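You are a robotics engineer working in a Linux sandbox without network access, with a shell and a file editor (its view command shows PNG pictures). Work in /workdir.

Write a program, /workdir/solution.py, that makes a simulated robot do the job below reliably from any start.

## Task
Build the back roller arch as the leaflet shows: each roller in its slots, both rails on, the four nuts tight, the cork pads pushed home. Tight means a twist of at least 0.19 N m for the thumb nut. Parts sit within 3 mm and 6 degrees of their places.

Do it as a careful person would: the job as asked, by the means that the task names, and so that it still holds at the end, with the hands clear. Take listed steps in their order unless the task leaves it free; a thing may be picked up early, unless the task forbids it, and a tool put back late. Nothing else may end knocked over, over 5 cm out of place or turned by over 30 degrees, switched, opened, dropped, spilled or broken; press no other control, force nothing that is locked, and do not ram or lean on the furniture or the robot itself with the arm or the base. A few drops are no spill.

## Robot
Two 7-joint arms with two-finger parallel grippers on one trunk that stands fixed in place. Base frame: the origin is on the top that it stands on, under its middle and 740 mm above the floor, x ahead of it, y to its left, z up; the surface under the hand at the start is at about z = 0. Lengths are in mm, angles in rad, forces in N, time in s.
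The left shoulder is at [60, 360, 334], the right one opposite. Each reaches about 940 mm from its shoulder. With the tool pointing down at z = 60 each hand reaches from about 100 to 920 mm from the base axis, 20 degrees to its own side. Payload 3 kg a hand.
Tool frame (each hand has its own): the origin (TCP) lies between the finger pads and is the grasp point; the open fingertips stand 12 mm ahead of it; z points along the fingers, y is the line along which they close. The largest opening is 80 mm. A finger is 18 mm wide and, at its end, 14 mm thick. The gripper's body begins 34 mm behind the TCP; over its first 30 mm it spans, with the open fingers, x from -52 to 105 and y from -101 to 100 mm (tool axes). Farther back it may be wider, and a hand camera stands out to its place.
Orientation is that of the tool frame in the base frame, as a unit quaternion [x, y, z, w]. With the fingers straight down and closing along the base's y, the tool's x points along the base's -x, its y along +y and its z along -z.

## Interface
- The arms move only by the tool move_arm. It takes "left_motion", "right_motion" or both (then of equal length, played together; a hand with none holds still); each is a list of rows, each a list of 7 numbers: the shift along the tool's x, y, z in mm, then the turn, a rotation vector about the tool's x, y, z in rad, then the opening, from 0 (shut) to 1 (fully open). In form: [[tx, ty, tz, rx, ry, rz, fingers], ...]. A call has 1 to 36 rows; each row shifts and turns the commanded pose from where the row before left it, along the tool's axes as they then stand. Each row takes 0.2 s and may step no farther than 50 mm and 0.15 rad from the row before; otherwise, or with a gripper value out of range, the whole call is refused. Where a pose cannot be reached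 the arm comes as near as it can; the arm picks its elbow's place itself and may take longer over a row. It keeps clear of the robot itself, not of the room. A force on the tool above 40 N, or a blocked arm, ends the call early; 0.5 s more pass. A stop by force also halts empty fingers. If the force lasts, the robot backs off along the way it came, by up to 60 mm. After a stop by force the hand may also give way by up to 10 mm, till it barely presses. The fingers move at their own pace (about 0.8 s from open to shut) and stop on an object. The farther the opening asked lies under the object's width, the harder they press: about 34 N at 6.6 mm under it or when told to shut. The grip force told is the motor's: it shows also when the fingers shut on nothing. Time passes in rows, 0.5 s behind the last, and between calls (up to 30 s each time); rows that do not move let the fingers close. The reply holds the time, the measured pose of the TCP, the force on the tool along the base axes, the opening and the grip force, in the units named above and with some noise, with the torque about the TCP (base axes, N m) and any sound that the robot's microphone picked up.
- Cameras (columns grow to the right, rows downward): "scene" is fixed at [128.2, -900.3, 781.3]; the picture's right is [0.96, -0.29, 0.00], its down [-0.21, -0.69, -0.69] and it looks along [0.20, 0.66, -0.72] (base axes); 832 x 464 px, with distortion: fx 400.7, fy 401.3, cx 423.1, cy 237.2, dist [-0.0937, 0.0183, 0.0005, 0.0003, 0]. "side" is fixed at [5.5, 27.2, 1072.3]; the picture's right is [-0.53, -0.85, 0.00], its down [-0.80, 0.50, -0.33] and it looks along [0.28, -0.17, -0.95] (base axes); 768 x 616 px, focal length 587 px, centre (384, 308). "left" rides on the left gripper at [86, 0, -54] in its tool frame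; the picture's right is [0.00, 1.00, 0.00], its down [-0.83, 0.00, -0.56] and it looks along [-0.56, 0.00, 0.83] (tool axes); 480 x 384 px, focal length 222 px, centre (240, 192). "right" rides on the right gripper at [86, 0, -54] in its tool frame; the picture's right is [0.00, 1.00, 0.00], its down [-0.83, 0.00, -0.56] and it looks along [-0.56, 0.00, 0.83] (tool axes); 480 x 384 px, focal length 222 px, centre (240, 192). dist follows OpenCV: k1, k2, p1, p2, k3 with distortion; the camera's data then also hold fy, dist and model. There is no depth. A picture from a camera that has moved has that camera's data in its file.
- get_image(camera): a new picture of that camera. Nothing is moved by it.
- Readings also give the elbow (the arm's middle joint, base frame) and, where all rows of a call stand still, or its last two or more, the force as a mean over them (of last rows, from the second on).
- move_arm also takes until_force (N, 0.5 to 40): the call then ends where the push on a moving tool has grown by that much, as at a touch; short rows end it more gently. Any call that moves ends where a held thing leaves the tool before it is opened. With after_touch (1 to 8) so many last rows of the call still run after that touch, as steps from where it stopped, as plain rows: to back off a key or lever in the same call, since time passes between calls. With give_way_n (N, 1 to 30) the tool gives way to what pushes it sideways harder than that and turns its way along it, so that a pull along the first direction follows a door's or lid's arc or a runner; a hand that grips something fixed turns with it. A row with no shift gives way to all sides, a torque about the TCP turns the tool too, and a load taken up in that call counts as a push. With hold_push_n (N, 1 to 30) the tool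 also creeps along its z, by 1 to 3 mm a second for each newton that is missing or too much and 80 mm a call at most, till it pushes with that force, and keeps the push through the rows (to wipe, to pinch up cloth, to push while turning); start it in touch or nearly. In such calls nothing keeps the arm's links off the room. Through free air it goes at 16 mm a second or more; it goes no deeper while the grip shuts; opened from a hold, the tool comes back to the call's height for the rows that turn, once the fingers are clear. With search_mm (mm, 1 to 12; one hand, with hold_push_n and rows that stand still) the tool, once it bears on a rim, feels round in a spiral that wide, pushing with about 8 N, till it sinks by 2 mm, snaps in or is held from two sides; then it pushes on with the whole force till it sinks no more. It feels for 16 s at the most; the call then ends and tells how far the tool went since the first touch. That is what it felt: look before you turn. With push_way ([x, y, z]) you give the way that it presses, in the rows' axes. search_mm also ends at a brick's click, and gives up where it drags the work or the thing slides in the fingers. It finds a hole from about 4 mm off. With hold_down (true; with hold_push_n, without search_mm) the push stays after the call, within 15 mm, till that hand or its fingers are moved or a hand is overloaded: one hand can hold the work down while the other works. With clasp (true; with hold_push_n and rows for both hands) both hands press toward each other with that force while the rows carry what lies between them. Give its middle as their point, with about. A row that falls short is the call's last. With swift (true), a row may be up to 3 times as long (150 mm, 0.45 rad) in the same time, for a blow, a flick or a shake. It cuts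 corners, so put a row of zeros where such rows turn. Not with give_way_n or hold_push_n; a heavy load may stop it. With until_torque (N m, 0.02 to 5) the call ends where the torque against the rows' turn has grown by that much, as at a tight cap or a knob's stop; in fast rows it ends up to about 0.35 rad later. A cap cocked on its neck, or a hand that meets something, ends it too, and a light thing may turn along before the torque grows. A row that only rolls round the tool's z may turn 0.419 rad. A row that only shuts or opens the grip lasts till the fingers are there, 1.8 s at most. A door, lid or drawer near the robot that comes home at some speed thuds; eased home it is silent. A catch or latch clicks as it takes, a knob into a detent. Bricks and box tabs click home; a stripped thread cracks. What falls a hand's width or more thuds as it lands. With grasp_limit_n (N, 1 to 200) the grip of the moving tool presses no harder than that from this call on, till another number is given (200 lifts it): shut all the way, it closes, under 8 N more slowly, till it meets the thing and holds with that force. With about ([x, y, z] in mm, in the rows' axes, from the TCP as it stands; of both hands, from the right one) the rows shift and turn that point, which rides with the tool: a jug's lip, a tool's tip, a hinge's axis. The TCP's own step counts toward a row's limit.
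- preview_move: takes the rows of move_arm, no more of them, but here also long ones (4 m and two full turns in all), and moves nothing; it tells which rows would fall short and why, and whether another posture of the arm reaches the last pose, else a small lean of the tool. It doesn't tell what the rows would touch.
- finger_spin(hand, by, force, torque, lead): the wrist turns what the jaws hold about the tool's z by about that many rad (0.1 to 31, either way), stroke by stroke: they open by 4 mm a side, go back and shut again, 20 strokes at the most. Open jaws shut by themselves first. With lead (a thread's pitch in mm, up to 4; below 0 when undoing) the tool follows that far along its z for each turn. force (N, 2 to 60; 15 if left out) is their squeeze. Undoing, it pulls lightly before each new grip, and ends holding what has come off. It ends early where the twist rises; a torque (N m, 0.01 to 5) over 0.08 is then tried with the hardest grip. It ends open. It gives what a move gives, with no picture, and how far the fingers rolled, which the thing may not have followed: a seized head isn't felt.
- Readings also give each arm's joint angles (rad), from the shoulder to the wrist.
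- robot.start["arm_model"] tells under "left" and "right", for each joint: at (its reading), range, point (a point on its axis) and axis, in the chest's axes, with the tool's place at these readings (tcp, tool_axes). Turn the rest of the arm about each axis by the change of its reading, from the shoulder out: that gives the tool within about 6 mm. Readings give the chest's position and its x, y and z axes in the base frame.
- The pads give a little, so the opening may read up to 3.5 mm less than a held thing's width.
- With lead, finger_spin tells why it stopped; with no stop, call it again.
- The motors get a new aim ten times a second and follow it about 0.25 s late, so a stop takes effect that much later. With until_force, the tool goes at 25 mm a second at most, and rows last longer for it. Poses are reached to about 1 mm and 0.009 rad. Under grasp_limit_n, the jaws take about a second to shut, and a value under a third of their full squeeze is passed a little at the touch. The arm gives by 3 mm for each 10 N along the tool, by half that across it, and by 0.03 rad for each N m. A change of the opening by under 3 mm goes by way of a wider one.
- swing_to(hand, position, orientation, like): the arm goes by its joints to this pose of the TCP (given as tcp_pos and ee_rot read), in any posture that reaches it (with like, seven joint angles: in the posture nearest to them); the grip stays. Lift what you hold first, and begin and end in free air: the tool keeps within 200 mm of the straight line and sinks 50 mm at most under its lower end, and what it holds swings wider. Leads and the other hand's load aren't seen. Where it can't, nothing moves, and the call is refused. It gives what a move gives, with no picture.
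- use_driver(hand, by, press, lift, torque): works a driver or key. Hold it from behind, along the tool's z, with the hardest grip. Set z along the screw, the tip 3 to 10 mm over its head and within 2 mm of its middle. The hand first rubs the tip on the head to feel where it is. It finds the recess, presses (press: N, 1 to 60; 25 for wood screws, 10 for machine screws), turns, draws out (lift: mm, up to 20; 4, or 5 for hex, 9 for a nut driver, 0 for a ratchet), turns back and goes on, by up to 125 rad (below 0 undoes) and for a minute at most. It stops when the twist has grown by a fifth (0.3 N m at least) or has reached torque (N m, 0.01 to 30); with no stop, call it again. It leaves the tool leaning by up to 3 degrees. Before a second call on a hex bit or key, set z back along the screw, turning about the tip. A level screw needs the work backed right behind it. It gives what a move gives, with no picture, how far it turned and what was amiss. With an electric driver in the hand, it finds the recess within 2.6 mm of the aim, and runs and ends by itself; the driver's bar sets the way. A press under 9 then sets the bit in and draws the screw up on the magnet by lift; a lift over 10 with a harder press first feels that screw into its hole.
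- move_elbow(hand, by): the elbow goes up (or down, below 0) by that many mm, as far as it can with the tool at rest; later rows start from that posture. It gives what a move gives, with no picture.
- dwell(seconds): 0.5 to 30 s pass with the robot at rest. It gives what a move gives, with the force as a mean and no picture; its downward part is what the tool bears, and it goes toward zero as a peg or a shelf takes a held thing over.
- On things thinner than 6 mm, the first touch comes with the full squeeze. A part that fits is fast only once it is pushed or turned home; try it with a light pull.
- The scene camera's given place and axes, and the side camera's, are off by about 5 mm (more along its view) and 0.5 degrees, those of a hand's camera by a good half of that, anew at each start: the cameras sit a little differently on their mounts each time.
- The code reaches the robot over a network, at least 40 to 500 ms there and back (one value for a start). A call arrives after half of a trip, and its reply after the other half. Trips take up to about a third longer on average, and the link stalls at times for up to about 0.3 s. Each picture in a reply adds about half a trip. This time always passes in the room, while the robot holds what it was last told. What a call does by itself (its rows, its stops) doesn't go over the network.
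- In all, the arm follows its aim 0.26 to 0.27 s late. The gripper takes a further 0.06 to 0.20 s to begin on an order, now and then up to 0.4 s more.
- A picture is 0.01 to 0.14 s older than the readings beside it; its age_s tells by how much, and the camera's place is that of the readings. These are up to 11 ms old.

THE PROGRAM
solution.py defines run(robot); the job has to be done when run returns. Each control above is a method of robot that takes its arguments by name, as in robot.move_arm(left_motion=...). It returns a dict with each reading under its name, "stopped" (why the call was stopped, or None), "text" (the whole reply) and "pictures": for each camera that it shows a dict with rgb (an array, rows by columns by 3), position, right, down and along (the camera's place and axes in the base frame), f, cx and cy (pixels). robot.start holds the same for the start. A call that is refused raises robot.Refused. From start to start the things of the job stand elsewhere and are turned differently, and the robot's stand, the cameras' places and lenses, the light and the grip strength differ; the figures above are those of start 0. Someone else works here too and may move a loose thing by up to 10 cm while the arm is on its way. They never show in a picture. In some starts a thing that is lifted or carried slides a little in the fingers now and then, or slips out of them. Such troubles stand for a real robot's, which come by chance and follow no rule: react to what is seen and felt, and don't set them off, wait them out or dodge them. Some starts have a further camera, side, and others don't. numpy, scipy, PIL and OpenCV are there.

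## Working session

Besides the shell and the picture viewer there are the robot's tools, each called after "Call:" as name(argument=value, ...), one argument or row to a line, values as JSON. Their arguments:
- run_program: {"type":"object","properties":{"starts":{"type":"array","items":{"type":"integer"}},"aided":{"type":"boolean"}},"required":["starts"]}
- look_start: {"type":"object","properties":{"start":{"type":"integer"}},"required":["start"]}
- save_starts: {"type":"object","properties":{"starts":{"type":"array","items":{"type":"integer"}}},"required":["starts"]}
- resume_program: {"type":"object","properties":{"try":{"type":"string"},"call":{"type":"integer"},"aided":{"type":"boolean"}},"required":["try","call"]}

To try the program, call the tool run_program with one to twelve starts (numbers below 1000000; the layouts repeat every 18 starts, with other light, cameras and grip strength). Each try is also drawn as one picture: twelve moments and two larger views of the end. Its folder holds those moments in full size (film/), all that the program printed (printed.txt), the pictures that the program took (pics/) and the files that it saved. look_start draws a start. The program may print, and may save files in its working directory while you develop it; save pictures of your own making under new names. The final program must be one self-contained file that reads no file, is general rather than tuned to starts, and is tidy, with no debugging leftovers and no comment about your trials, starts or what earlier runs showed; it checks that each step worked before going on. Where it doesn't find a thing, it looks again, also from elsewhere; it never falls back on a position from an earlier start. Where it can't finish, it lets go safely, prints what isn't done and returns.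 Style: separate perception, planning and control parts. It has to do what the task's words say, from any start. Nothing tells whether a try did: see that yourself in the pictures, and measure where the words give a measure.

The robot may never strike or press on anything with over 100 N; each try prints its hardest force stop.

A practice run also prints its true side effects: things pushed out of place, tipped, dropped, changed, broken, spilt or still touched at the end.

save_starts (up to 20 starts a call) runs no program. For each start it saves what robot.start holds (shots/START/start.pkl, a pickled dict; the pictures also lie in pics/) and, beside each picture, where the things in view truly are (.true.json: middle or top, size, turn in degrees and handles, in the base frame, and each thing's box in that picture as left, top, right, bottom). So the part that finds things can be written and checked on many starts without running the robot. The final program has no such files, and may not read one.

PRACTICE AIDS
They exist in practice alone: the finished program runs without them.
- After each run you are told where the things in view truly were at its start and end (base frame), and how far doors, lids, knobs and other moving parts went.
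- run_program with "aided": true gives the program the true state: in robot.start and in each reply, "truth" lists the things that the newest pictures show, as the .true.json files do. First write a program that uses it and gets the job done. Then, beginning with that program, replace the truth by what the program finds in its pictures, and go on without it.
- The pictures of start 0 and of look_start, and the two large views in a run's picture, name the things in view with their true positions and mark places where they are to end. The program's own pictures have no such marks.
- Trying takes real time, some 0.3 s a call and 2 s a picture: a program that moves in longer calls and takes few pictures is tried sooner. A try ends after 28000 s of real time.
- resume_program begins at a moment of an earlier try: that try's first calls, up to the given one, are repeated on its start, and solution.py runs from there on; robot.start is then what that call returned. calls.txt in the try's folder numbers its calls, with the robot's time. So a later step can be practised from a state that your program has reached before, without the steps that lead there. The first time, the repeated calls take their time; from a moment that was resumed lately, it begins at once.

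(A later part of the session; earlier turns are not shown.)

```bash
cd /workdir && cat src/50_planning.py src/55_grips.py; cat dev/trace.py; cat dev/lg.sh
```

```text
# ======================================================================================
# Planning: postures, paths and viewpoints
# ======================================================================================

ARM_MARGIN = 12.0


class Obstacles:
    """All that stands on the table, the robot's pole included, as a cloud of points."""

    def __init__(self, clouds):
        points = np.vstack([ball[:3] + ball[3] * GLOBE for ball in POLE] + clouds)
        self.tree = cKDTree(points, balanced_tree=False)
        self.by_y = np.ascontiguousarray(points[np.argsort(points[:, 1])].T, np.float32)

    def gaps(self, points, reach=FAR):
        """How far each point is from the nearest obstacle, the table aside, up to a reach."""
        return np.minimum(self.tree.query(points, distance_upper_bound=reach)[0], reach)

    def hand_gap(self, tool, opening, reach=FAR):
        """How far the hand is from the nearest obstacle, the table aside, up to a reach."""
        hand, gap = hand_shape(round(opening)), reach
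        corners = apply(tool, hand.corners)
        low, high = np.float32(corners.min(0) - reach), np.float32(corners.max(0) + reach)
        near = self.by_y[:, slice(*np.searchsorted(self.by_y[1], (low[1], high[1])))]
        near = near[:, (near[2] > low[2]) & (near[2] < high[2]) & (near[0] > low[0]) & (near[0] < high[0])]
        near = tool[:3, :3].T @ (near - tool[:3, 3:])
        for piece, planes in zip(hand.pieces, hand.planes):
            some = near
            for axis, (low, high) in enumerate(zip(piece.min(0) - gap, piece.max(0) + gap)):
                some = some[:, (some[axis] > low) & (some[axis] < high)]
            gap = (planes[:, :3] @ some + planes[:, 3:]).max(0).min(initial=gap)
            if gap < 0:
                break
        return gap


def hand_floor(tool, opening):
    """The height of the hand's lowest point."""
    return apply(tool, hand_shape(round(opening)).corners)[:, 2].min()


def ball_gaps(these, those):
    """The least gap between two sets of balls, each (..., count, 4)."""
    these, those = these[..., :, None, :], those[..., None, :, :]
    return (length(these[..., :3] - those[..., :3]) - these[..., 3] - those[..., 3]).min((-1, -2))


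def as_balls(points):
    return np.c_[points, np.zeros(len(points))]


class ArmPlanner:
    """Finds postures and paths for one arm while the other one stands still."""

    def __init__(self, arm, joints, obstacles, other_arm, other_joints):
        self.arm, self.joints, self.obstacles = arm, joints, obstacles
        self.other_balls = np.vstack([other_arm.base, other_arm.balls(other_joints) + (0, 0, 0, 16)])

    def robot_balls(self, posture):
        """The whole robot but for this arm's wrist and hand."""
        return np.vstack([POLE, self.other_balls, self.arm.base, self.arm.balls(posture)[self.arm.part_of_ball < 5]])

    def arm_gaps(self, postures):
        """For each posture, how near the arm comes to the robot, and its links to the room."""
        balls, part = self.arm.balls(postures), self.arm.part_of_ball
        links, outer = balls[:, (part >= 2) & (part < 7)], balls[:, part >= 4]
        to_room = np.minimum(self.obstacles.gaps(links[..., :3], 60 + FAR), links[..., 2]) - links[..., 3]
        return np.min([to_room.min(1), ball_gaps(balls[:, part >= 1], self.other_balls),
                       ball_gaps(outer, self.arm.base), ball_gaps(outer, balls[:, part <= 1]),
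                       ball_gaps(balls[:, part == 7], balls[:, part == 4])], axis=0)

    def strain(self, postures):
        """How awkward postures are: near a joint's end, or with elbow or wrist turned over."""
        room = np.minimum(postures - self.arm.low, self.arm.high - postures)
        cramped = np.maximum(0, 1 - room / (0.3, 0.3, 0.3, 0.05, 0.3, 0.2, 0.25))
        stretched = np.maximum(0, 0.9 - postures[..., 3])
        turned_over = np.maximum(0, np.abs(postures[..., [2, 4]]) - 0.9).sum(-1)
        return (3 * dot(cramped, cramped) + 20 * stretched ** 2 + 4 * turned_over
                + postures ** 2 @ (0.25, 0, 0.6, 0, 0.4, 0, 0))

    def posture(self, tool, near=None, within=np.inf, pull=0.5):
        """The best free posture for a tool pose and its cost, or None. Postures close to near are preferred."""
        near = self.joints if near is None else near
        postures = self.arm.postures(tool)
        travel = np.abs(postures - near).max(1, initial=0)
        postures, costs = postures[travel < within], (self.strain(postures) + pull * travel)[travel < within]
        order = np.argsort(costs)
        for batch in (order[:2], order[2:32:3], order[32::6]):
            free = batch[self.arm_gaps(postures[batch]) > ARM_MARGIN] if len(batch) else batch
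            if len(free):
                return postures[free[0]], costs[free[0]]
        return None

    def free_roll(self, posture, sink):
        """How far in rad the hand can roll back and on about its z, when it has sunk so far from a posture."""
        limits = []
        for way in (-1, 1):
            rolls = way * np.arange(0, 4.01, 0.2)
            postures = posture + np.outer(rolls, np.eye(7)[6] * self.arm.sign)
            free = ((postures[:, 6] > self.arm.low[6] + 0.3) & (postures[:, 6] < self.arm.high[6] - 0.3)
                    & (self.arm_gaps(postures) > ARM_MARGIN)
                    & [self.obstacles.hand_gap(shift(z=-sink) @ tool, 20, 5) > 4 for tool in self.arm.tool(postures)])
            limits.append(rolls[np.argmin(np.r_[free[1:], False])])
        return limits

    def viewpoints(self, target, distance, opening, unlike=(), slants=(0, 22, 40)):
        """Tool poses with postures from which the hand's camera sees the target, the handiest first.

        They differ as far as is easy from the tool poses in unlike. A slant is the view's angle from straight down.
        """
        sight = unit((-0.41, 0, 0.912))
        found = []
        for yaw, slant in itertools.product(range(0, 360, 30), slants):
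            tool = turn(z=yaw) @ turn(y=24 - slant) @ DOWN
            tool[:3, 3] = target - apply(tool, distance * sight + CAMERA_MOUNT[:3, 3])
            if min(hand_floor(tool, opening), self.obstacles.hand_gap(tool, opening)) < FAR:
                continue
            choice = self.posture(tool)
            if choice:
                line = np.linspace(target, apply(tool, CAMERA_MOUNT[:3, 3]), 20)[2:]
                hidden = (ball_gaps(as_balls(line), self.robot_balls(choice[0])) < 5
                          or self.obstacles.gaps(line[4:]).min() < 10)
                alike = sum(max(0, 1 - difference(tool, other)[1] / 100) for other in unlike)
                found.append((choice[1] + 6 * alike + 20 * hidden, len(found), tool, choice[0]))
        return [(tool, joints) for _, _, tool, joints in sorted(found)]



class Router:
    """Finds a path of straight legs in joint space on which hand and load keep a margin to everything.

    The load is a set of points in the tool frame. Only towards the start and the goal may the margin taper off.
    """
    MOST_TRIES = 700

    def __init__(self, planner, goal, opening, load, margin):
        self.planner, self.arm, self.start, self.goal = planner, planner.arm, planner.joints, goal
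        self.opening, self.load, self.margin = opening, load, margin
        self.extremes = spread_out(np.vstack([hand_shape(round(opening)).corners, load]), 8)
        self.ends = [(apply(self.arm.tool(end), self.extremes), self.gap(end)) for end in (self.start, goal)]
        self.arm_gaps = planner.arm_gaps(np.array([self.start, goal]))

    def gap(self, posture):
        tool, obstacles = self.arm.tool(posture), self.planner.obstacles
        gaps = [obstacles.hand_gap(tool, self.opening, self.margin), hand_floor(tool, self.opening)]
        if len(self.load):
            carried = apply(tool, self.load)
            gaps += [obstacles.gaps(carried, self.margin).min(), carried[:, 2].min(),
                     ball_gaps(as_balls(carried[::3]), self.planner.robot_balls(posture)) - 5]
        return min(gaps)

    def has_room(self, posture):
        points = apply(self.arm.tool(posture), self.extremes)
        needed = min(gap - 3 + length(points - end).max() * self.margin / 160 for end, gap in self.ends)
        return self.gap(posture) >= min(needed, self.margin)

    def leg_is_free(self, a, b, step=0.035):
        postures = np.linspace(a, b, 3 + int(np.abs(b - a).max() / step))
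        points = self.arm.tool(postures)[:, :3, 3]
        coarse_first = sorted(range(1, len(postures) - 1), key=lambda i: -(i & -i))
        return (points[:, 2].min() > points[[0, -1], 2].min() - 40
                and length(points - np.linspace(points[0], points[-1], len(points))).max() < 170
                and all(self.has_room(postures[i]) for i in coarse_first)
                and self.planner.arm_gaps(postures[1::2]).min() > min(ARM_MARGIN, *self.arm_gaps) - 1)

    def waypoints(self, random):
        """Postures by way of which the arm might go: above the direct path, drawn in from it, and at random."""
        found = []
        for share in np.linspace(0, 1, 5):
            near = self.start + share * (self.goal - self.start)
            tool = self.arm.tool(near)
            point, outwards = tool[:3, 3], unit(tool[:2, 3] - self.arm.shoulder[:2])
            points = [point + up * UP for up in (50, 110, 220)]
            points += [(*self.arm.shoulder[:2] + out * outwards, z) for out, z in ((400, 240), (320, 260), (290, 400))]
            if share in (0, 1):
                points += list(point + random.uniform((-150, -130, 30), (100, 130, 200), (7, 3)))
            found += [choice[0] for point in points
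                      if (choice := self.planner.posture(pose(point, tool[:3, :3]), near, pull=1))]
        centres = self.start + random.random((200, 1)) * (self.goal - self.start)
        scattered = np.clip(centres + random.normal(0, 0.5, (200, 7)), self.arm.low + 0.1, self.arm.high - 0.1)
        tools = self.arm.tool(scattered)
        scattered = scattered[(np.abs(tools[:, 2, 3] - 310) < 190) & (tools[:, 2, 2] < -0.5)][:30]
        found += list(scattered[self.planner.arm_gaps(scattered) > FAR - 1]) if len(scattered) else []
        return [posture for posture in found if self.arm.tool(posture)[2, 3] < 540 and self.has_room(posture)]

    def path(self, random):
        """The postures at which the legs of a short free path end, or None."""
        if min(self.arm_gaps[1], self.ends[1][1]) < 0:
            return None
        if self.leg_is_free(self.start, self.goal):
            return [self.goal]
        nodes = [self.start, self.goal] + self.waypoints(random)
        efforts = 0.5 + length((np.array(nodes)[:, None] - nodes) * (1, 1.3, 0.8, 1, 0.5, 0.5, 0.4))

        @lru_cache(maxsize=None)
        def is_free(a, b, step):
            return self.leg_is_free(nodes[a], nodes[b], step)

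        for _ in range(self.MOST_TRIES):
            towards_goal, path = dijkstra(efforts, indices=1, return_predecessors=True)[1], [0]
            while path[-1] > -1:
                path.append(towards_goal[path[-1]])
            legs = list(zip(path, path[1:-1]))
            blocked = next(((a, b) for step in (0.25, 0.035) for a, b in legs if not is_free(a, b, step)), None)
            if not blocked:
                return [nodes[b] for _, b in legs] or None
            efforts[blocked] = efforts[blocked[::-1]] = np.inf
        return None


def route(planner, goal, opening, load, random):
    """A path with a wide margin if there is one, else with a narrow one, else None."""
    paths = (Router(planner, goal, opening, load, margin).path(random) for margin in (40.0, 25.0, 14.0))
    return next(filter(None, paths), None)


# ======================================================================================
# Planning: how a part gets to its seat
# ======================================================================================

BACK_OFF, RAISE, RUN_UP, LEAST_GAP = 60.0, 50.0, 8.0, 1.5
SCREWING_HEIGHT = 57.5
READY = np.array([0.3, 0.2, 0.0, 2.2, 0.0, 0.7, -0.8])
PARKS = [np.array([swivel - 1.1, -0.2, -swivel, 2.25, 0.0, 1.1, 0.0]) for swivel in (0.0, -1.05, 1.05)]

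Option = namedtuple('Option', 'cost pose')
Reach = namedtuple('Reach', 'cost side tool backed raised')
Transfer = namedtuple('Transfer', 'cost body grip pick put seat place', defaults=[None])
Shove = namedtuple('Shove', 'cost body start way')


def cheapest(plans):
    return min(filter(None, plans), key=lambda plan: plan.cost, default=None)


def by_cost(plans):
    return sorted(plans, key=lambda plan: plan.cost)


def both_ways(*values):
    return sorted({sign * value for value in values for sign in (1, -1)})


def backed(tool):
    """From where the empty hand comes to a pose."""
    return tool @ shift(z=-BACK_OFF)


def raised(tool):
    """From where the loaded hand comes to a pose."""
    return shift(z=RAISE) @ tool


def low_grip(x, pitch, height=1.2):
    """A grip with the fingertips just over the table."""
    tool = shift(x) @ turn(y=pitch) @ DOWN @ shift(z=-4)
    return shift(z=height - hand_floor(tool, 0)) @ tool


class Handling(NamedTuple):
    width: float    # between the fingers that hold the part
    opening: float  # between those that fetch it
    release: float  # between those that leave it at its seat
    clear: float    # over its seat, where it doesn't touch the frame yet
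    caught: float   # over its seat, where it surely is in its slots or on its studs or pegs
    drop: float     # over its seat, where it is let go
    grips: list     # poses of the tool on the part
    turns: list     # those that leave the part as it is
    headings: list  # in which it can be pushed over the table
    heights: list   # at which the fingertips can push it


FLIPS = [Option(0, turn(z=yaw)) for yaw in (0, 180)]
HANDLING = {
    **dict.fromkeys(ROLLERS, Handling(
        width=13.3, opening=28, release=20, clear=34, caught=6.5, drop=1.5,
        grips=by_cost(Option(abs(pitch) / 4 + back / 3, turn(y=pitch) @ shift(z=back) @ DOWN)
                      for pitch in both_ways(0, 8) for back in (0, 6)),
        turns=by_cost(Option(abs(roll) / 15, turn(x=roll) @ flip.pose)
                      for roll in both_ways(0, 8, 16, 24) for flip in FLIPS),
        headings=[0, 180], heights=[8])),
    RAIL: Handling(
        width=17.7, opening=28, release=24, clear=26, caught=15.5, drop=12,
        grips=by_cost(Option(abs(roll) / 4 + abs(x) / 30 + back / 6,
                             shift(x, 0, arch(x) + RAIL_THICKNESS / 2) @ turn(x=roll) @ shift(z=back) @ DOWN)
                      for x in both_ways(22, 60) for roll in both_ways(0, 6, 11, 16, 21) for back in (3.5, 6.5)),
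        turns=FLIPS, headings=[0, 180], heights=[2.5, 17, 27]),
    NUT: Handling(
        width=25.2, opening=40, release=34, clear=18, caught=11, drop=9,
        grips=by_cost(Option(abs(pitch) / 10, low_grip(0, pitch)) for pitch in (0, -20, 20, 40)),
        turns=[Option(0, turn(z=105 * k)) for k in range(24)], headings=list(range(0, 360, 45)), heights=[4]),
< truncated lines 294-366 >
... bring the part to a seat, or None. A nut needs room to be turned there."""
        put = self.hold(side, shift(z=self.handling.drop) @ self.scene.frame.pose @ seat, grip, self.handling.release)
        if not put or self.body.kind is not NUT:
            return put
        back, on = self.arm_planner(side, put.tool).free_roll(put.raised, RAISE)
        return put._replace(cost=put.cost + 6 / (on - back)) if on - back > 0.7 else None

    def seating(self, side, grip):
        """The best way to a seat for the part in this grip, with that seat, or None."""
        if (side, id(grip)) not in self.seatings:
            fit_for_it = self.body.kind is not NUT or angle(grip.pose[:3, 2], -UP) < 1
            pairs = [(put, seat) for seat in self.seats if fit_for_it and (put := self.put(side, grip, seat))]
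            self.seatings[side, id(grip)] = min(pairs, key=lambda pair: pair[0].cost, default=None)
        return self.seatings[side, id(grip)]

    def direct(self, place):
        """The best transfer from a place straight to a seat, or None."""
        best = None
        for grip, side in itertools.product(self.handling.grips, SIDES):
            if (not best or grip.cost + 0.8 < best.cost) and (seating := self.seating(side, grip)):
                cost = grip.cost + seating[0].cost
                if (not best or cost < best.cost) and (pick := self.hold(side, place, grip, self.handling.opening)):
                    best = cheapest([best, Transfer(cost + pick.cost, self.body, grip, pick, *seating)])
        return best

    def room_around(self, place):
        """How far the part would lie from everything else, up to a few centimetres."""
        points = apply(place, self.body.kind.sparse)
        return min(self.obstacles.gaps(points).min(),
                   *(length(points[:, :2] - arm.shoulder[:2]).min() - BASE_RADIUS for arm in self.arms.values()))

    def free_places(self, sides):
        """Open places on the table for the part, first those that are handiest for these arms."""
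        kind, room = self.body.kind, self.scene.room
        spots = room.grid[::5, ::5][room.bare[::5, ::5]]
        costs = length(spots - self.body.middle[:2]) / 400
        for z, reach in ((15, 70), (70, 110)):
            costs -= self.obstacles.gaps(np.c_[spots, np.full(len(spots), z)], reach) / 20
        for side in sides:
            costs += ((length(spots - self.arms[side].shoulder[:2]) - 500) / 170) ** 4
        tried = []
        for spot in spots[np.argsort(costs)]:
            if len(tried) < 40 and all(length(spot - other) > 55 for other in tried):
                tried.append(spot)
                for yaw in range(0, kind.rests[0].span, 30):
                    place = shift(*spot) @ turn(z=yaw) @ kind.rests[0].pose
                    if room.is_bare(apply(place, kind.sparse)) and self.room_around(place) > 20:
                        yield place

    def staging(self, side, grip, keep_free=None):
        """The best transfer, once the part is in this grip, to a place from which it can go on, or None.

        The place is to lie well away from the points in keep_free.
        """
        seaters = [seating[0] for either in SIDES for other in self.handling.grips[:4]
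                   if (seating := self.seating(either, other))]
        found = []
        for place in self.free_places({side, cheapest(seaters).side if seaters else side}):
            if keep_free is not None and cKDTree(keep_free).query(apply(place, self.body.kind.sparse))[0].min() < 130:
                continue
            put = self.hold(side, shift(z=3) @ place, grip, self.handling.opening)
            onward = put and (self.direct(place) if self.seats else put)
            if onward:
                found.append(Transfer(5 + put.cost + onward.cost, self.body, grip, None, put, None, place))
            if len(found) >= 6:
                break
        return cheapest(found)

    def aside(self, keep_free=None):
        """The best transfer from where the part lies to another place on the table, or None."""
        picks = list(itertools.islice(self.picks(self.body.pose), 4))
        grip, pick = min(picks, key=lambda pair: pair[0].cost + pair[1].cost, default=(None, None))
        move = pick and self.staging(pick.side, grip, keep_free)
        return move and move._replace(cost=move.cost + grip.cost + pick.cost, pick=pick)

    def push(self, way, height):
        """The best start for the shut fingertips, at this height, to push the part along a way, or None."""
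        cloud, best = self.body.cloud, None
        for tilt, lean, yaw in itertools.product((0, -15, 15, -30, 30), (0, -15), (90, 270, 0, 180)):
            cost = abs(tilt) / 10 + abs(lean) / 20
            if best and cost > best.cost:
                continue
            tool = (turn(z=np.degrees(np.arctan2(way[1], way[0]))) @ turn(x=tilt) @ turn(y=lean) @ turn(z=yaw)
                    @ DOWN @ shift(z=-FINGERTIP))
            behind = self.body.middle - (self.body.kind.radius + 40) * unit(way)
            tool = shift(*behind[:2], height - hand_floor(tool, 0)) @ tool
            for _ in range(25):
                gap = hand_shape(0).gaps(apply(inverse(tool), cloud)).min()
                tool = shift(*gap * unit(way)) @ tool
                if gap < 0.3:
                    break
            else:
                continue
            start, end = shift(*-RUN_UP * unit(way)) @ tool, shift(*way) @ tool
            path = [between(start, end, share) for share in np.linspace(0, 1, 2 + int(length(way) / 12))]
            crowding = self.crowding([(step, 0) for step in path + [raised(start), raised(end)]])
            for side in SIDES if crowding is not None else ():
                first, last = self.reach(side, start, cost + crowding), self.reach(side, end, 0)
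                if first and last and np.abs(first.raised - last.raised).max() < 1:
                    best = cheapest([best, first._replace(cost=first.cost + last.cost / 2)])
        return best

    def cost_from(self, place):
        """What it would cost to get the part from a place to a seat, if need be by way of another place."""
        if onward := self.direct(place):
            return onward.cost
        picks = () if self.body.kind is RAIL else self.picks(place)
        return next((10 + grip.cost + pick.cost for grip, pick in picks), np.inf)

    def shove(self):
        """The best push along the table after which the part can be fetched, or None."""
        place, best = self.body.pose, None
        needed, as_it_lies = min(5, self.room_around(place) - 2), self.cost_from(place)
        for yaw in self.handling.headings:
            direction = (turn(z=yaw) @ place)[:3, 0]
            for distance in range(20, 260, 20):
                moved = shift(*distance * direction) @ place
                if (self.room_around(moved) < needed or (best and best.cost < 6 + distance / 50)
                        or not self.scene.room.is_on_table(apply(moved, self.body.kind.sparse))):
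                    break
                onward = self.cost_from(moved)
                for height in self.handling.heights if onward < as_it_lies - 3 else ():
                    cost = 4 + onward + distance / 50 + height / 12
                    if (not best or cost < best.cost) and (start := self.push(distance * direction, height)):
                        best = cheapest([best, Shove(cost + start.cost / 2, self.body, start, distance * direction)])
        return best

    def press(self, spot):
        """The best way to press the shut fingertips down at a pose on the part, or None."""
        best = None
        for pitch, yaw in itertools.product((0, -12, 12, 25), range(0, 360, 90)):
            tool = turn(z=yaw) @ turn(y=pitch) @ DOWN @ shift(z=-FINGERTIP)
            tool = spot @ shift(z=-hand_floor(tool, 0)) @ tool
            crowding = self.crowding([(shift(z=up) @ tool, 0) for up in (0, 20, RAISE)])
            for side in SIDES if crowding is not None else ():
                best = cheapest([best, self.reach(side, tool, abs(pitch) / 4 + crowding)])
        return best


def plan_move(scene, arms, failures, kind):
    """The next move towards filling a seat with a loose part of this kind, or None."""
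    seats = scene.free_seats(kind)
    planners = [PartPlanner(scene, arms, failures, body, seats) for body in scene.loose(kind)]
    best = cheapest(planner.direct(planner.body.pose) for planner in planners)
    for limit, means in ((13, PartPlanner.aside), (14, PartPlanner.shove)):
        for planner in planners:
            if not best or best.cost > limit:
                best = cheapest([best, means(planner)])
    if not best or best.cost > 24:
        best = cheapest([best] + [plan_clearing(scene, arms, failures, body, seats) for body in scene.loose(kind)])
    return best


def plan_onward(scene, arms, failures, load):
    """The move for a part that is in hand already: to a seat, or else to the table. None if there is none."""
    side, body, in_hand = load
    seats = scene.free_seats(body.kind) if body.kind is scene.next_kind() else ()
    planner, grip = PartPlanner(scene, arms, failures, body, seats), Option(0, inverse(in_hand))
    seating = planner.seating(side, grip)
    best = seating and Transfer(seating[0].cost, body, grip, None, *seating)
    if not best or best.cost > 6:
        best = cheapest([best, planner.staging(side, grip)])
    return best or PartPlanner(scene, arms, failures, body).staging(side, grip)


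def plan_clearing(scene, arms, failures, body, seats):
    """A move that takes another loose part out of the way of this one, or None."""
    movable = [other for kind in STEPS for other in scene.loose(kind) if other is not body]
    planner = PartPlanner(scene, arms, failures, body, seats, ignored=movable)
    wish = cheapest([planner.direct(body.pose), planner.shove()]) or planner.aside()
    if not wish or not movable:
        return None
    shoving = isinstance(wish, Shove)
    hand = hand_shape(0 if shoving else planner.handling.opening)
    both = np.vstack([apply(body.pose, body.kind.sparse), apply((wish.start if shoving else wish.pick).tool, hand.sparse)])
    swept = np.vstack([both + step for step in np.linspace((0, 0, 0), wish.way if shoving else RAISE * UP, 12)])
    swept = swept[swept[:, 2] < 60]
    gaps = [other.gaps(swept).min() for other in movable]
    if min(gaps) > 8:
        return None
    move = PartPlanner(scene, arms, failures, movable[np.argmin(gaps)]).aside(keep_free=swept)
    return move and move._replace(cost=move.cost + wish.cost)


# ---- development wrapper (not part of the final program) ----
import pickle as _pickle, time as _time, traceback as _tb
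np.set_printoptions(precision=2, suppress=True, linewidth=200)
_LOG = open('log.txt', 'w'); _NOW = [0.0, 0]
def _fmt(a):
    if isinstance(a, np.ndarray) and a.shape == (4, 4):
        return '<%.1f %.1f %.1f|%.1f %.1f %.1f>' % (*a[:3, 3], *Rotation.from_matrix(a[:3, :3] @ (DOWN[:3, :3] if a[2, 2] < -0.2 else np.eye(3))).as_euler('ZYX', degrees=True))
    if isinstance(a, Body): return a.kind.name + _fmt(a.pose)
    if isinstance(a, (float, np.floating)): return '%.2f' % a
    if isinstance(a, (list, tuple)): return '[' + ' '.join(map(_fmt, a)) + ']'
    return str(a)
def note(*a): print('%.0f #%d' % tuple(_NOW), *map(_fmt, a), file=_LOG, flush=True)
_TK = {'frame': 'arch frame', 'rail': 'curved rail'}
def versus(body, views):
    ts = [t for v in views for t in (getattr(v, 'truth', None) or []) if t['name'] == _TK.get(body.kind.name, body.kind.name)]
    if not ts: return ''
    t = min(ts, key=lambda t: length(body.middle - t['centre']))
    dy = (heading(body.pose) - t['yaw'] + 45) % 90 - 45 if body.kind is not NUT else 0
    return 'ERR %s yaw %.1f tilt %s' % ((body.middle - t['centre']).round(1), dy, t.get('tilt'))
def note_plan(job, p):
    S = job.scene
    if not hasattr(note_plan, 'f'): note_plan.f = open('scenes.pkl', 'wb'); _pickle.dump({k: v for k, v in vars(S.room).items() if k != 'cloud'}, note_plan.f)
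    _pickle.dump((_NOW[1], [(b.kind.name, b.pose, b.seat) for b in S.bodies], {s: (c.mount, c.tints) for s, c in S.cameras.items()}), note_plan.f); note_plan.f.flush()
    if p is None: return
    if isinstance(p, Shove): note('PLAN shove', p.body, p.start.side, p.start.tool, p.way, p.cost)
    else: note('PLAN', type(p).__name__, p.body, p.put.side, p.pick and p.pick.tool, '->', 'aside' if p.seat is None else p.seat[:2, 3], p.put.tool, p.cost)
class _Traced:
    def __init__(s, robot):
        s.r = robot; s.start = robot.start; s.Refused = robot.Refused; s.f = open('trace.pkl', 'wb'); s.c = open('moves.txt', 'w')
        _pickle.dump(('start', {}, {k: v for k, v in robot.start.items() if k != 'pictures'}), s.f)
    def __getattr__(s, name):
        def call(**k):
            _NOW[1] += 1; t0 = _time.time()
            try: r = getattr(s.r, name)(**k)
            except s.r.Refused as e:
                _pickle.dump((name, k, str(e)), s.f); raise
            keep = dict(r)
            if name == 'get_image':
                for p in r['pictures'].values(): p['truth'] = r.get('truth')
                keep['pictures'] = {c: dict(p, rgb=cv2.imencode('.png', p['rgb'])[1]) for c, p in r['pictures'].items()}
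            elif 't' in r:
                _NOW[0] = r['t']; h = k.get('hand') or ('left' if 'left_motion' in k else 'right')
                say = [l for l in r['text'].split('\n') if not l.startswith(('left_', 'right_', 'chest', 't:', 'left joints', 'right joints', 'stops so', 'truth'))]
                print('%.0f #%d' % tuple(_NOW), name[:5], h[0], len(k.get(h + '_motion', [])), _fmt(pose(r[h + '_tcp_pos'], Rotation.from_quat(r[h + '_ee_rot']).as_matrix())), 'F', r[h + '_force'], 'M', r[h + '_wrist_torque'], 'gap', r[h + '_finger_gap'], '%.1fs' % (_time.time() - t0), *[x[:130] for x in say], file=s.c, flush=True)
            _pickle.dump((name, k, keep), s.f); s.f.flush()
            return r
        return call
_run = run
def run(robot):
    t0, c0 = _time.time(), _time.process_time()
    try: _run(_Traced(robot))
    except Exception:
        note(_tb.format_exc()); raise SystemExit('CRASH ' + _tb.format_exc()[-200:])
    finally: note('real', _time.time() - t0, 'cpu', _time.process_time() - c0)
#!/bin/bash
# lg.sh run from to [m]: merged log between call numbers
d=$(ls -d /workdir/runs/$1); ( grep -v "${X:- cand }" $d/log.txt; [ -n "$4" ] && sed 's/ [0-9.]*s\( \|$\)/ /; s/the commanded pose.*//; s/stopped in row/STOP/; s/the force on the tool//; s/, /,/g' $d/moves.txt ) | awk -v a=$2 -v b=$3 '{n=substr($2,2)+0; if(n>=a&&n<=b) print n, ($3~/^(move_|swing|finge)/?0:1), $0}' | sort -s -n -k1,1 -k2,2 | cut -d' ' -f4- | sed 's/ roller//; s/thumb //; s/cork //; s/ -\?0.0 -\?0.0>/>/g; s/  */ /g; s/Transfer //; s/ col [0-9.]* spr/ s/; s/ yaw -\?0.[0-4] tilt 0//; s/moved //' | cut -c1-${W:-170} | uniq
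```

Call:
run_program(
  starts=[54,57,60,65],
  aided=true,
)

```text
start 54: the program ran to its end; ended at 790 s after 403 calls; force stops 0; side effects: none; picture: runs/021_start54/film.png
truly, at the start (base frame, mm): arch frame middle [348.0, -170.0, 37.0], turned -88.0 degrees; smooth roller middle [275.0, 159.0, 24.0], turned -90.0 degrees; ridged roller middle [275.0, 215.0, 24.0], turned -90.0 degrees; ball roller middle [275.0, -463.0, 24.0], turned -94.0 degrees; ridged roller middle [272.0, -518.0, 24.0], turned -94.0 degrees; ball roller middle [275.0, 103.0, 24.0], turned -90.0 degrees; ridged roller middle [265.0, -630.0, 24.0], turned -94.0 degrees; smooth roller middle [228.0, -224.0, 18.0], turned 175.0 degrees; curved rail middle [134.0, -98.0, 26.0], turned -91.0 degrees; cork pad middle [347.0, 288.0, 14.0], turned 86.0 degrees; curved rail middle [465.0, -180.0, 26.0], turned -90.0 degrees; cork pad middle [449.0, 217.0, 14.0], turned 26.0 degrees; thumb nut middle [421.0, -448.0, 8.0], turned 95.0 degrees; thumb nut middle [433.0, -521.0, 8.0], turned 73.0 degrees; thumb nut middle [598.0, -417.0, 8.0], turned -152.0 degrees; thumb nut middle [487.0, -432.0, 8.0], turned -139.0 degrees
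truly, at the end (base frame, mm): arch frame middle [348.0, -170.0, 37.0], turned -88.0 degrees; smooth roller middle [344.0, -49.0, 37.0], turned -88.0 degrees; ridged roller middle [345.0, -90.0, 54.0], turned 92.0 degrees; ball roller middle [349.0, -210.0, 65.0], turned -88.0 degrees; ridged roller middle [350.0, -249.0, 54.0], turned -88.0 degrees; ball roller middle [347.0, -131.0, 65.0], turned -88.0 degrees; ridged roller middle [348.0, -170.0, 68.0], turned -88.0 degrees; smooth roller middle [227.0, -288.0, 18.0], turned 177.0 degrees; curved rail middle [134.0, -98.0, 26.0], turned -91.0 degrees; cork pad middle [347.0, 288.0, 14.0], turned 86.0 degrees; curved rail middle [465.0, -180.0, 26.0], turned -90.0 degrees; cork pad middle [449.0, 217.0, 14.0], turned 26.0 degrees; thumb nut middle [421.0, -448.0, 8.0], turned 95.0 degrees; thumb nut middle [433.0, -521.0, 8.0], turned 73.0 degrees; thumb nut middle [598.0, -417.0, 8.0], turned -152.0 degrees; thumb nut middle [487.0, -432.0, 8.0], turned -139.0 degrees
Setback: a smooth roller could not be pushed.
Setback: an arm found no way.
Setback: an arm found no way.
Setback: something has been moved.
Setback: something has been moved.
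Setback: something has been moved.
Setback: an arm found no way.
Setback: something has been moved.
Setback: something has been moved.
Setback: no way was found to fetch a smooth roller.
Not done: 1 x smooth roller, 2 x rail, 4 x thumb nut, 2 x cork pad.

start 57: the program ran to its end; ended at 1617 s after 1011 calls; force stops 3, the hardest at 40 N; side effects: none; picture: runs/021_start57/film.png
truly, at the start (base frame, mm): arch frame middle [326.0, -182.0, 37.0], turned -89.0 degrees; smooth roller middle [356.0, 134.0, 18.0], turned -169.0 degrees; ridged roller middle [286.0, 237.0, 18.0], turned -4.0 degrees; ball roller middle [270.0, -404.0, 24.0], turned -90.0 degrees; ridged roller middle [270.0, -460.0, 24.0], turned -90.0 degrees; ball roller middle [182.0, 59.0, 24.0], turned -90.0 degrees; ridged roller middle [270.0, -572.0, 24.0], turned -90.0 degrees; smooth roller middle [334.0, -634.0, 18.0], turned -89.0 degrees; curved rail middle [198.0, -176.0, 26.0], turned -86.0 degrees; cork pad middle [452.0, 49.0, 14.0], turned -86.0 degrees; curved rail middle [471.0, -205.0, 26.0], turned -93.0 degrees; cork pad middle [465.0, 167.0, 14.0], turned -167.0 degrees; thumb nut middle [423.0, -452.0, 8.0], turned 81.0 degrees; thumb nut middle [589.0, -459.0, 8.0], turned 3.0 degrees; thumb nut middle [416.0, -506.0, 8.0], turned 86.0 degrees; thumb nut middle [598.0, -406.0, 8.0], turned 29.0 degrees
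truly, at the end (base frame, mm): arch frame middle [324.0, -183.0, 37.0], turned -90.0 degrees; smooth roller middle [324.0, -63.0, 37.0], turned 90.0 degrees; ridged roller middle [324.0, -183.0, 68.0], turned -90.0 degrees; ball roller middle [324.0, -223.0, 64.0], turned -90.0 degrees; ridged roller middle [325.0, -262.0, 54.0], turned -90.0 degrees; ball roller middle [324.0, -142.0, 64.0], turned 90.0 degrees; ridged roller middle [324.0, -103.0, 54.0], turned 90.0 degrees; smooth roller middle [325.0, -302.0, 37.0], turned -90.0 degrees; curved rail middle [259.0, -184.0, 56.0], turned -90.0 degrees; cork pad middle [325.0, -350.0, 40.0], turned 90.0 degrees; curved rail middle [390.0, -182.0, 56.0], turned -90.0 degrees; cork pad middle [323.0, -16.0, 40.0], turned 91.0 degrees; thumb nut middle [390.0, -16.0, 44.0], turned 37.0 degrees; thumb nut middle [391.0, -348.0, 44.0], turned 79.0 degrees; thumb nut middle [258.0, -17.0, 44.0], turned 155.0 degrees; thumb nut middle [259.0, -349.0, 44.0], turned 129.0 degrees
Setback: a ridged roller was not found.
Setback: a ridged roller was not found.
Setback: the frame is not where it was.
Setback: something has been moved.
Setback: a thumb nut would not go onto its seat.
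Setback: a thumb nut would not go onto its seat.
Setback: a thumb nut could not be set down.
Setback: the frame is not where it was.
The arch is built.

start 60: the program ran to its end; ended at 1835 s after 1021 calls; force stops 2, the hardest at 40 N; side effects: none; picture: runs/021_start60/film.png
truly, at the start (base frame, mm): arch frame middle [326.0, -287.0, 37.0], turned -89.0 degrees; smooth roller middle [290.0, 40.0, 24.0], turned -90.0 degrees; ridged roller middle [305.0, 130.0, 18.0], turned 138.0 degrees; ball roller middle [289.0, -517.0, 24.0], turned -91.0 degrees; ridged roller middle [288.0, -572.0, 24.0], turned -91.0 degrees; ball roller middle [56.0, -129.0, 17.0], turned 2.0 degrees; ridged roller middle [386.0, -782.0, 18.0], turned -29.0 degrees; smooth roller middle [288.0, -628.0, 24.0], turned -91.0 degrees; curved rail middle [195.0, -276.0, 26.0], turned -82.0 degrees; cork pad middle [435.0, -36.0, 14.0], turned 119.0 degrees; curved rail middle [432.0, -315.0, 26.0], turned -91.0 degrees; cork pad middle [589.0, 91.0, 14.0], turned -87.0 degrees; thumb nut middle [492.0, -613.0, 8.0], turned -161.0 degrees; thumb nut middle [111.0, -488.0, 8.0], turned 74.0 degrees; thumb nut middle [491.0, -550.0, 8.0], turned 40.0 degrees; thumb nut middle [438.0, -633.0, 8.0], turned -13.0 degrees
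truly, at the end (base frame, mm): arch frame middle [325.0, -287.0, 37.0], turned -89.0 degrees; smooth roller middle [325.0, -168.0, 37.0], turned 91.0 degrees; ridged roller middle [325.0, -287.0, 68.0], turned -89.0 degrees; ball roller middle [325.0, -328.0, 64.0], turned -89.0 degrees; ridged roller middle [326.0, -367.0, 54.0], turned -89.0 degrees; ball roller middle [324.0, -247.0, 65.0], turned 91.0 degrees; ridged roller middle [325.0, -208.0, 54.0], turned -89.0 degrees; smooth roller middle [326.0, -407.0, 37.0], turned -89.0 degrees; curved rail middle [392.0, -287.0, 56.0], turned 91.0 degrees; cork pad middle [327.0, -454.0, 40.0], turned -89.0 degrees; curved rail middle [260.0, -289.0, 56.0], turned 91.0 degrees; cork pad middle [323.0, -120.0, 40.0], turned -89.0 degrees; thumb nut middle [257.0, -122.0, 44.0], turned 82.0 degrees; thumb nut middle [261.0, -454.0, 44.0], turned -69.0 degrees; thumb nut middle [389.0, -121.0, 44.0], turned 87.0 degrees; thumb nut middle [393.0, -453.0, 44.0], turned 55.0 degrees
Setback: a rail would not go onto its seat.
Setback: an arm found no way.
Setback: something has been moved.
Setback: a thumb nut would not go onto its seat.
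The arch is built.

start 65: the program ran to its end; ended at 1060 s after 682 calls; force stops 0; side effects: none; picture: runs/021_start65/film.png
truly, at the start (base frame, mm): arch frame middle [356.0, -357.0, 37.0], turned -90.0 degrees; smooth roller middle [326.0, -71.0, 24.0], turned -90.0 degrees; ridged roller middle [326.0, -15.0, 24.0], turned -90.0 degrees; ball roller middle [224.0, -614.0, 24.0], turned -88.0 degrees; ridged roller middle [225.0, -669.0, 24.0], turned -88.0 degrees; ball roller middle [326.0, -128.0, 24.0], turned -90.0 degrees; ridged roller middle [301.0, -885.0, 18.0], turned -77.0 degrees; smooth roller middle [461.0, -736.0, 18.0], turned 2.0 degrees; curved rail middle [189.0, -342.0, 26.0], turned -85.0 degrees; cork pad middle [356.0, 67.0, 14.0], turned -138.0 degrees; curved rail middle [458.0, -430.0, 26.0], turned -90.0 degrees; cork pad middle [517.0, -81.0, 14.0], turned -116.0 degrees; thumb nut middle [388.0, -615.0, 8.0], turned -157.0 degrees; thumb nut middle [405.0, -667.0, 8.0], turned -37.0 degrees; thumb nut middle [163.0, -563.0, 8.0], turned 179.0 degrees; thumb nut middle [617.0, -639.0, 8.0], turned 97.0 degrees
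truly, at the end (base frame, mm): arch frame middle [356.0, -357.0, 37.0], turned -90.0 degrees; smooth roller middle [357.0, -237.0, 37.0], turned -90.0 degrees; ridged roller middle [356.0, -357.0, 68.0], turned 90.0 degrees; ball roller middle [356.0, -397.0, 64.0], turned -90.0 degrees; ridged roller middle [356.0, -437.0, 54.0], turned -90.0 degrees; ball roller middle [357.0, -317.0, 64.0], turned 90.0 degrees; ridged roller middle [356.0, -277.0, 54.0], turned -90.0 degrees; smooth roller middle [357.0, -477.0, 37.0], turned 90.0 degrees; curved rail middle [187.0, -325.0, 9.0], turned -103.0 degrees; cork pad middle [356.0, 67.0, 14.0], turned -138.0 degrees; curved rail middle [422.0, -356.0, 56.0], turned 90.0 degrees; cork pad middle [517.0, -81.0, 14.0], turned -116.0 degrees; thumb nut middle [388.0, -615.0, 8.0], turned -157.0 degrees; thumb nut middle [405.0, -667.0, 8.0], turned -37.0 degrees; thumb nut middle [163.0, -563.0, 8.0], turned 179.0 degrees; thumb nut middle [617.0, -639.0, 8.0], turned 97.0 degrees
Setback: a ridged roller slipped out of the fingers.
Setback: something has been moved.
Setback: a rail could not be gripped.
Setback: a rail could not be gripped.
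Setback: a rail does not sit right.
Setback: no way was found to fetch a rail.
Setback: no way was found to fetch a rail.
Setback: no way was found to fetch a rail.
Setback: no way was found to fetch a rail.
Setback: no way was found to fetch a rail.
Setback: no way was found to fetch a rail.
Setback: no way was found to fetch a rail.
Not done: 1 x rail, 4 x thumb nut, 2 x cork pad.
```

```bash
cd /workdir && sed -n 76,152p src/55_grips.py; W=150 dev/lg.sh 021_start54 200 403 | head -120
```

```text
        grips=by_cost(Option(abs(pitch) / 10, low_grip(0, pitch)) for pitch in (0, -20, 20, 40)),
        turns=[Option(0, turn(z=105 * k)) for k in range(24)], headings=list(range(0, 360, 45)), heights=[4]),
    PAD: Handling(
        width=33.4, opening=46, release=39, clear=16, caught=6.5, drop=4,
        grips=by_cost([Option(abs(pitch) / 4 + height / 5, low_grip(0, pitch, height))
                       for pitch in both_ways(0, 7) for height in (2, 6)]
                      + [Option(1 + abs(pitch) / 10 + abs(x) / 15, low_grip(x, pitch))
                         for x in both_ways(0, 24) for pitch in (0, -20, 20, 40) if x or pitch]),
        turns=FLIPS, headings=[0, 90, 180, 270], heights=[4])}


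def park_posture(arm, point, now=PARKS[0]):
    """The nearest of the resting postures that leave the other hand most room at a point."""
    hand = as_balls([(*point[:2], z) for z in (100, 200, 300, 400)])
    return max(PARKS, key=lambda posture: (min(170, ball_gaps(hand, arm.balls(posture))), -length(posture - now)))


class PartPlanner:
    """Plans the next move of one part: onto a seat, or else to where it can be gripped better.

    Tool poses near those that failed before cost extra, so that a new try differs from the last.
    """

    def __init__(self, scene, arms, failures, body, seats=(), ignored=()):
        self.scene, self.arms, self.failures, self.body, self.seats = scene, arms, failures, body, seats
        self.handling, self.obstacles = HANDLING[body.kind], Obstacles(scene.clouds(body, *ignored))
        self.seatings = {}

    def arm_planner(self, side, tool):
        other = self.arms[OTHER[side]]
        return ArmPlanner(self.arms[side], READY, self.obstacles, other, park_posture(other, tool[:3, 3]))

    def reach(self, side, tool, cost):
        """The postures with which one arm comes to a tool pose and leaves it, or None."""
        planner, postures = self.arm_planner(side, tool), []
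        amid = planner.posture(between(tool, between(backed(tool), raised(tool), 0.5), 0.6), pull=0.1)
        for end in (tool, backed(tool), raised(tool)):
            found = amid and planner.posture(end, amid[0], within=0.6, pull=3)
            if not found:
                return None
            postures.append(found[0])
        failed = sum(3 + 3 * (turned < 4) for other in self.failures[side]
                     for distance, turned in [difference(tool, other)] if distance < 4)
        return Reach(cost + max(amid[1], *planner.strain(np.array(postures))) + failed, side, tool, *postures[1:])

    def crowding(self, poses):
        """The cost of the hand's least gap at these pairs of tool pose and opening; None if there is no room."""
        gap = 10.0
        for tool, opening in poses:
            if hand_floor(tool, opening) < 0.9 or (gap := self.obstacles.hand_gap(tool, opening, gap)) < LEAST_GAP:
                return None
        return 10 / gap - 1

    def hold(self, side, place, grip, opening):
        """The best way for an arm to hold the part by a grip while the part is at a place, or None."""
        best = None
        if length(place[:2, 3] - self.arms[side].shoulder[:2]) > 1000:
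            return None
        for cost, twist in self.handling.turns:
            if best and best.cost < cost + 0.8:
                break
            tool = place @ twist @ grip.pose
            crowding = self.crowding([(tool @ shift(z=-back), opening) for back in (0, 12, 30, BACK_OFF)]
                                     + [(shift(z=up) @ tool, self.handling.width) for up in (12, 30, RAISE)])
            if crowding is not None and not (best and best.cost < cost + crowding + 0.3):
                best = cheapest([best, self.reach(side, tool, cost + crowding)])
        return best

    def picks(self, place):
        """Pairs of grip and reach by which the part can be taken from a place, the plainest grips first."""
        return ((grip, pick) for grip in self.handling.grips for side in SIDES
                if (pick := self.hold(side, place, grip, self.handling.opening)))

    def put(self, side, grip, seat):
        """The best way for an arm to bring the part to a seat, or None. A nut needs room to be turned there."""
        put = self.hold(side, shift(z=self.handling.drop) @ self.scene.frame.pose @ seat, grip, self.handling.release)
        if not put or self.body.kind is not NUT:
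#205 fit smooth<227.5 -224.6 16.8|85.1> [1.24 1.14] sup 0.42 s 0.19 ERR [-0.5 -0.6 -1.2]
#210 lost smooth<224.1 -263.9 16.8|85.1>
#218 found smooth<227.4 -261.0 14.1|87.0> 0.40 ERR [-0.6 -0. -3.9] yaw 0.0 tilt 11
#218 PLAN shove smooth<227.4 -261.0 14.1|87.0> left <226.3 -163.2 23.2|177.0 30.0 0.0> [ -2.06 -39.95 0. ] 24.71
#222 fit smooth<226.6 -262.3 14.1|88.4> [1.54 1.38] sup 0.37 s 0.22 ERR [-1.4 -1.3 -3.9] yaw 1.4 tilt 11
#227 lost smooth<225.9 -290.1 14.1|88.4>
#227 SETBACK a smooth could not be pushed
#236 found smooth<227.8 -288.0 17.5|85.6> 0.41 ERR [ 0.8 0. -0.5] yaw -1.4 tilt 11
#236 PLAN smooth<227.8 -288.0 17.5|85.6> left <227.8 -288.0 23.5|85.6> -> [120. 0.] <351.6 -290.6 44.6|-178.3 -0.0 -8.0> 7.52
#241 REFUSED swing_to it found no way there; nothing moved
#243 REFUSED swing_to it found no way there; nothing moved
#245 REFUSED swing_to it found no way there; nothing moved
#246 SETBACK an arm found no way
#246 PLAN smooth<227.8 -288.0 17.5|85.6> left <227.8 -288.0 23.5|-94.4> -> [120. 0.] <351.6 -290.6 44.6|-178.3 -0.0 -8.0> 10.58
#248 REFUSED swing_to it found no way there; nothing moved
#251 REFUSED swing_to it found no way there; nothing moved
#253 REFUSED swing_to it found no way there; nothing moved
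#254 SETBACK an arm found no way
#254 PLAN shove smooth<227.8 -288.0 17.5|85.6> left <229.3 -189.1 23.2|175.6 30.0 -0.0> [ -1.55 -19.94 -0. ] 15.05
#255 no route right <269.8 -794.2 301.0|-64.6 6.1 -10.0>
#263 fit smooth<227.2 -288.9 17.5|85.6> [1.15 0.04] sup 0.26 s 0.24 ERR [ 0.2 -0.9 -0.5] yaw -1.4 tilt 11
#263 lost smooth<227.8 -288.0 17.5|85.6>
#263 SETBACK something has been moved
#272 found smooth<227.9 -288.2 17.5|85.4> 0.45 ERR [ 0.9 -0.2 -0.5] yaw -1.6 tilt 11
#300 fit frame<347.9 -169.8 -0.0|-88.3> [0.09 0.01] sup 0.60 s 0.05 ERR [-0.1 0.2 1.4]
#300 fit leaflet<509.9 -145.9 0.0|2.6> [0.36 0.06] sup 0.76 s 0.21 
#300 fit rail<133.0 -98.1 -0.0|88.8> [0.06 0.09] sup 0.69 s 0.21 ERR [-1. -0.1 -0. ]
#300 fit rail<464.8 -179.8 0.0|-90.0> [0.32 0.03] sup 0.63 s 0.17 ERR [-0.2 0.2 0. ]
#300 fit long rack<269.7 -545.4 0.0|86.5> [1.06 0.07] sup 0.41 s 0.09 
#300 fit short rack<273.8 159.7 0.0|90.2> [1.14 0.16] sup 0.38 s 0.10 
#300 fit pad<448.7 217.1 -0.0|-64.1> [0.26 0.55] sup 0.64 s 0.23 ERR [-0.3 0.1 0.1]
#300 fit pad<346.5 287.5 0.0|-3.7> [0.25 0.12] sup 0.69 s 0.21 ERR [-0.5 -0.5 0.2]
#300 fit nut<420.8 -447.9 0.0|-5.1> [0.33 2.38] sup 0.65 s 0.14 ERR [-0.2 0.1 -0.5]
#300 fit nut<433.2 -521.2 0.0|3.5> [0.29 1.10] sup 0.62 s 0.18 ERR [ 0.2 -0.2 -0.5]
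#300 fit nut<598.2 -416.7 -0.0|-0.5> [0.05 1.26] sup 0.59 s 0.18 ERR [ 0.2 0.3 -0.5]
#300 fit nut<486.9 -431.9 -0.0|-0.5> [0.06 0.41] sup 0.65 s 0.16 ERR [-0.1 0.1 -0.5]
#300 fit smooth<225.8 -288.0 17.5|86.9> [2.04 1.47] sup 0.46 s 0.19 ERR [-1.2 -0. -0.5] yaw -0.1 tilt 11
#300 PLAN shove smooth<225.8 -288.0 17.5|86.9> left <225.3 -189.0 25.9|176.9 30.0 15.0> [ -1.09 -19.97 -0. ] 16.49
#306 fit smooth<226.3 -288.1 17.5|86.7> [0.45 0.17] sup 0.29 s 0.22 ERR [-0.7 -0.1 -0.5] yaw -0.3 tilt 11
#306 lost smooth<225.8 -288.0 17.5|86.9>
#306 SETBACK something has been moved
#315 found smooth<228.7 -287.9 18.2|84.5> 0.44 ERR [1.7 0.1 0.2] yaw -2.5 tilt 11
#315 PLAN shove smooth<228.7 -287.9 18.2|84.5> left <232.1 -188.8 23.2|174.5 30.0 0.0> [ -1.93 -19.91 -0. ] 15.44
#321 fit smooth<227.3 -289.2 18.2|85.3> [1.88 0.87] sup 0.25 s 0.24 ERR [ 0.3 -1.2 0.2] yaw -1.7 tilt 11
#321 lost smooth<228.7 -287.9 18.2|84.5>
#321 SETBACK something has been moved
#330 found smooth<228.5 -288.0 18.3|84.2> 0.45 ERR [ 1.5 -0. 0.3] yaw -2.8 tilt 11
#330 PLAN smooth<228.5 -288.0 18.3|84.2> left <228.5 -288.0 24.3|-95.8> -> [120. 0.] <351.5 -290.6 44.6|-178.3 -0.0 -8.0> 15.64
#335 REFUSED swing_to it found no way there; nothing moved
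#337 REFUSED swing_to it found no way there; nothing moved
#339 REFUSED swing_to it found no way there; nothing moved
#340 SETBACK an arm found no way
#340 PLAN shove smooth<228.5 -288.0 18.3|84.2> left <232.4 -188.9 23.2|174.2 30.0 0.0> [ -2.02 -19.9 -0. ] 15.76
#341 no route right <269.8 -794.2 301.0|-64.6 6.1 -10.0>
#350 fit smooth<227.6 -288.2 18.3|85.4> [0.99 1.15] sup 0.27 s 0.23 ERR [ 0.6 -0.2 0.3] yaw -1.6 tilt 11
#350 lost smooth<228.5 -288.0 18.3|84.2>
#350 SETBACK something has been moved
#359 found smooth<227.8 -288.0 17.6|85.4> 0.45 ERR [ 0.8 0. -0.4] yaw -1.6 tilt 11
#386 fit frame<348.3 -170.0 -0.0|-88.3> [0.50 0.01] sup 0.62 s 0.05 ERR [ 0.3 -0. 1.4]
#386 fit leaflet<510.0 -146.1 0.0|2.6> [0.20 0.01] sup 0.75 s 0.19 
#386 fit rail<133.4 -98.2 -0.0|88.9> [0.44 0.14] sup 0.53 s 0.32 ERR [-0.6 -0.2 -0. ]
#386 fit rail<465.1 -180.1 0.0|-90.0> [0.46 0.06] sup 0.68 s 0.16 ERR [ 0.1 -0.1 0. ]
#386 fit long rack<269.8 -545.6 0.0|86.4> [0.25 0.06] sup 0.40 s 0.09 
#386 fit short rack<274.1 159.2 0.0|90.2> [0.57 0.02] sup 0.46 s 0.12 
#386 fit pad<448.7 217.2 -0.0|-63.9> [0.06 0.18] sup 0.76 s 0.22 ERR [-0.3 0.2 0.1]
#386 fit pad<346.5 287.5 0.0|-3.6> [0.07 0.17] sup 0.74 s 0.25 ERR [-0.5 -0.5 0.2]
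#386 fit nut<421.4 -447.5 0.0|-4.3> [0.66 0.84] sup 0.56 s 0.21 ERR [ 0.4 0.5 -0.5]
#386 fit nut<433.1 -520.9 -0.0|-0.8> [0.35 4.37] sup 0.62 s 0.15 ERR [ 0.1 0.1 -0.5]
#386 fit nut<598.0 -416.8 -0.0|0.3> [0.25 0.77] sup 0.53 s 0.24 ERR [-0. 0.2 -0.5]
#386 fit nut<487.3 -431.8 0.0|0.4> [0.34 0.97] sup 0.59 s 0.19 ERR [ 0.3 0.2 -0.5]
#386 fit smooth<226.2 -288.6 17.6|86.9> [1.73 1.46] sup 0.41 s 0.37 ERR [-0.8 -0.6 -0.4] yaw -0.1 tilt 11
#386 PLAN shove smooth<226.2 -288.6 17.6|86.9> left <225.7 -189.7 25.9|176.9 30.0 15.0> [ -1.09 -19.97 -0. ] 16.66
#392 fit smooth<226.5 -288.2 17.6|86.7> [0.50 0.17] sup 0.31 s 0.21 ERR [-0.5 -0.2 -0.4] yaw -0.3 tilt 11
#392 lost smooth<226.2 -288.6 17.6|86.9>
#392 SETBACK something has been moved
#401 found smooth<-21.6 -478.1 25.0|63.3> 0.48 ERR [-248.6 -190.1 7. ] yaw -23.7 tilt 11
#401 SETBACK no way was found to fetch a smooth
#403 real 425.98 cpu 98.48
```

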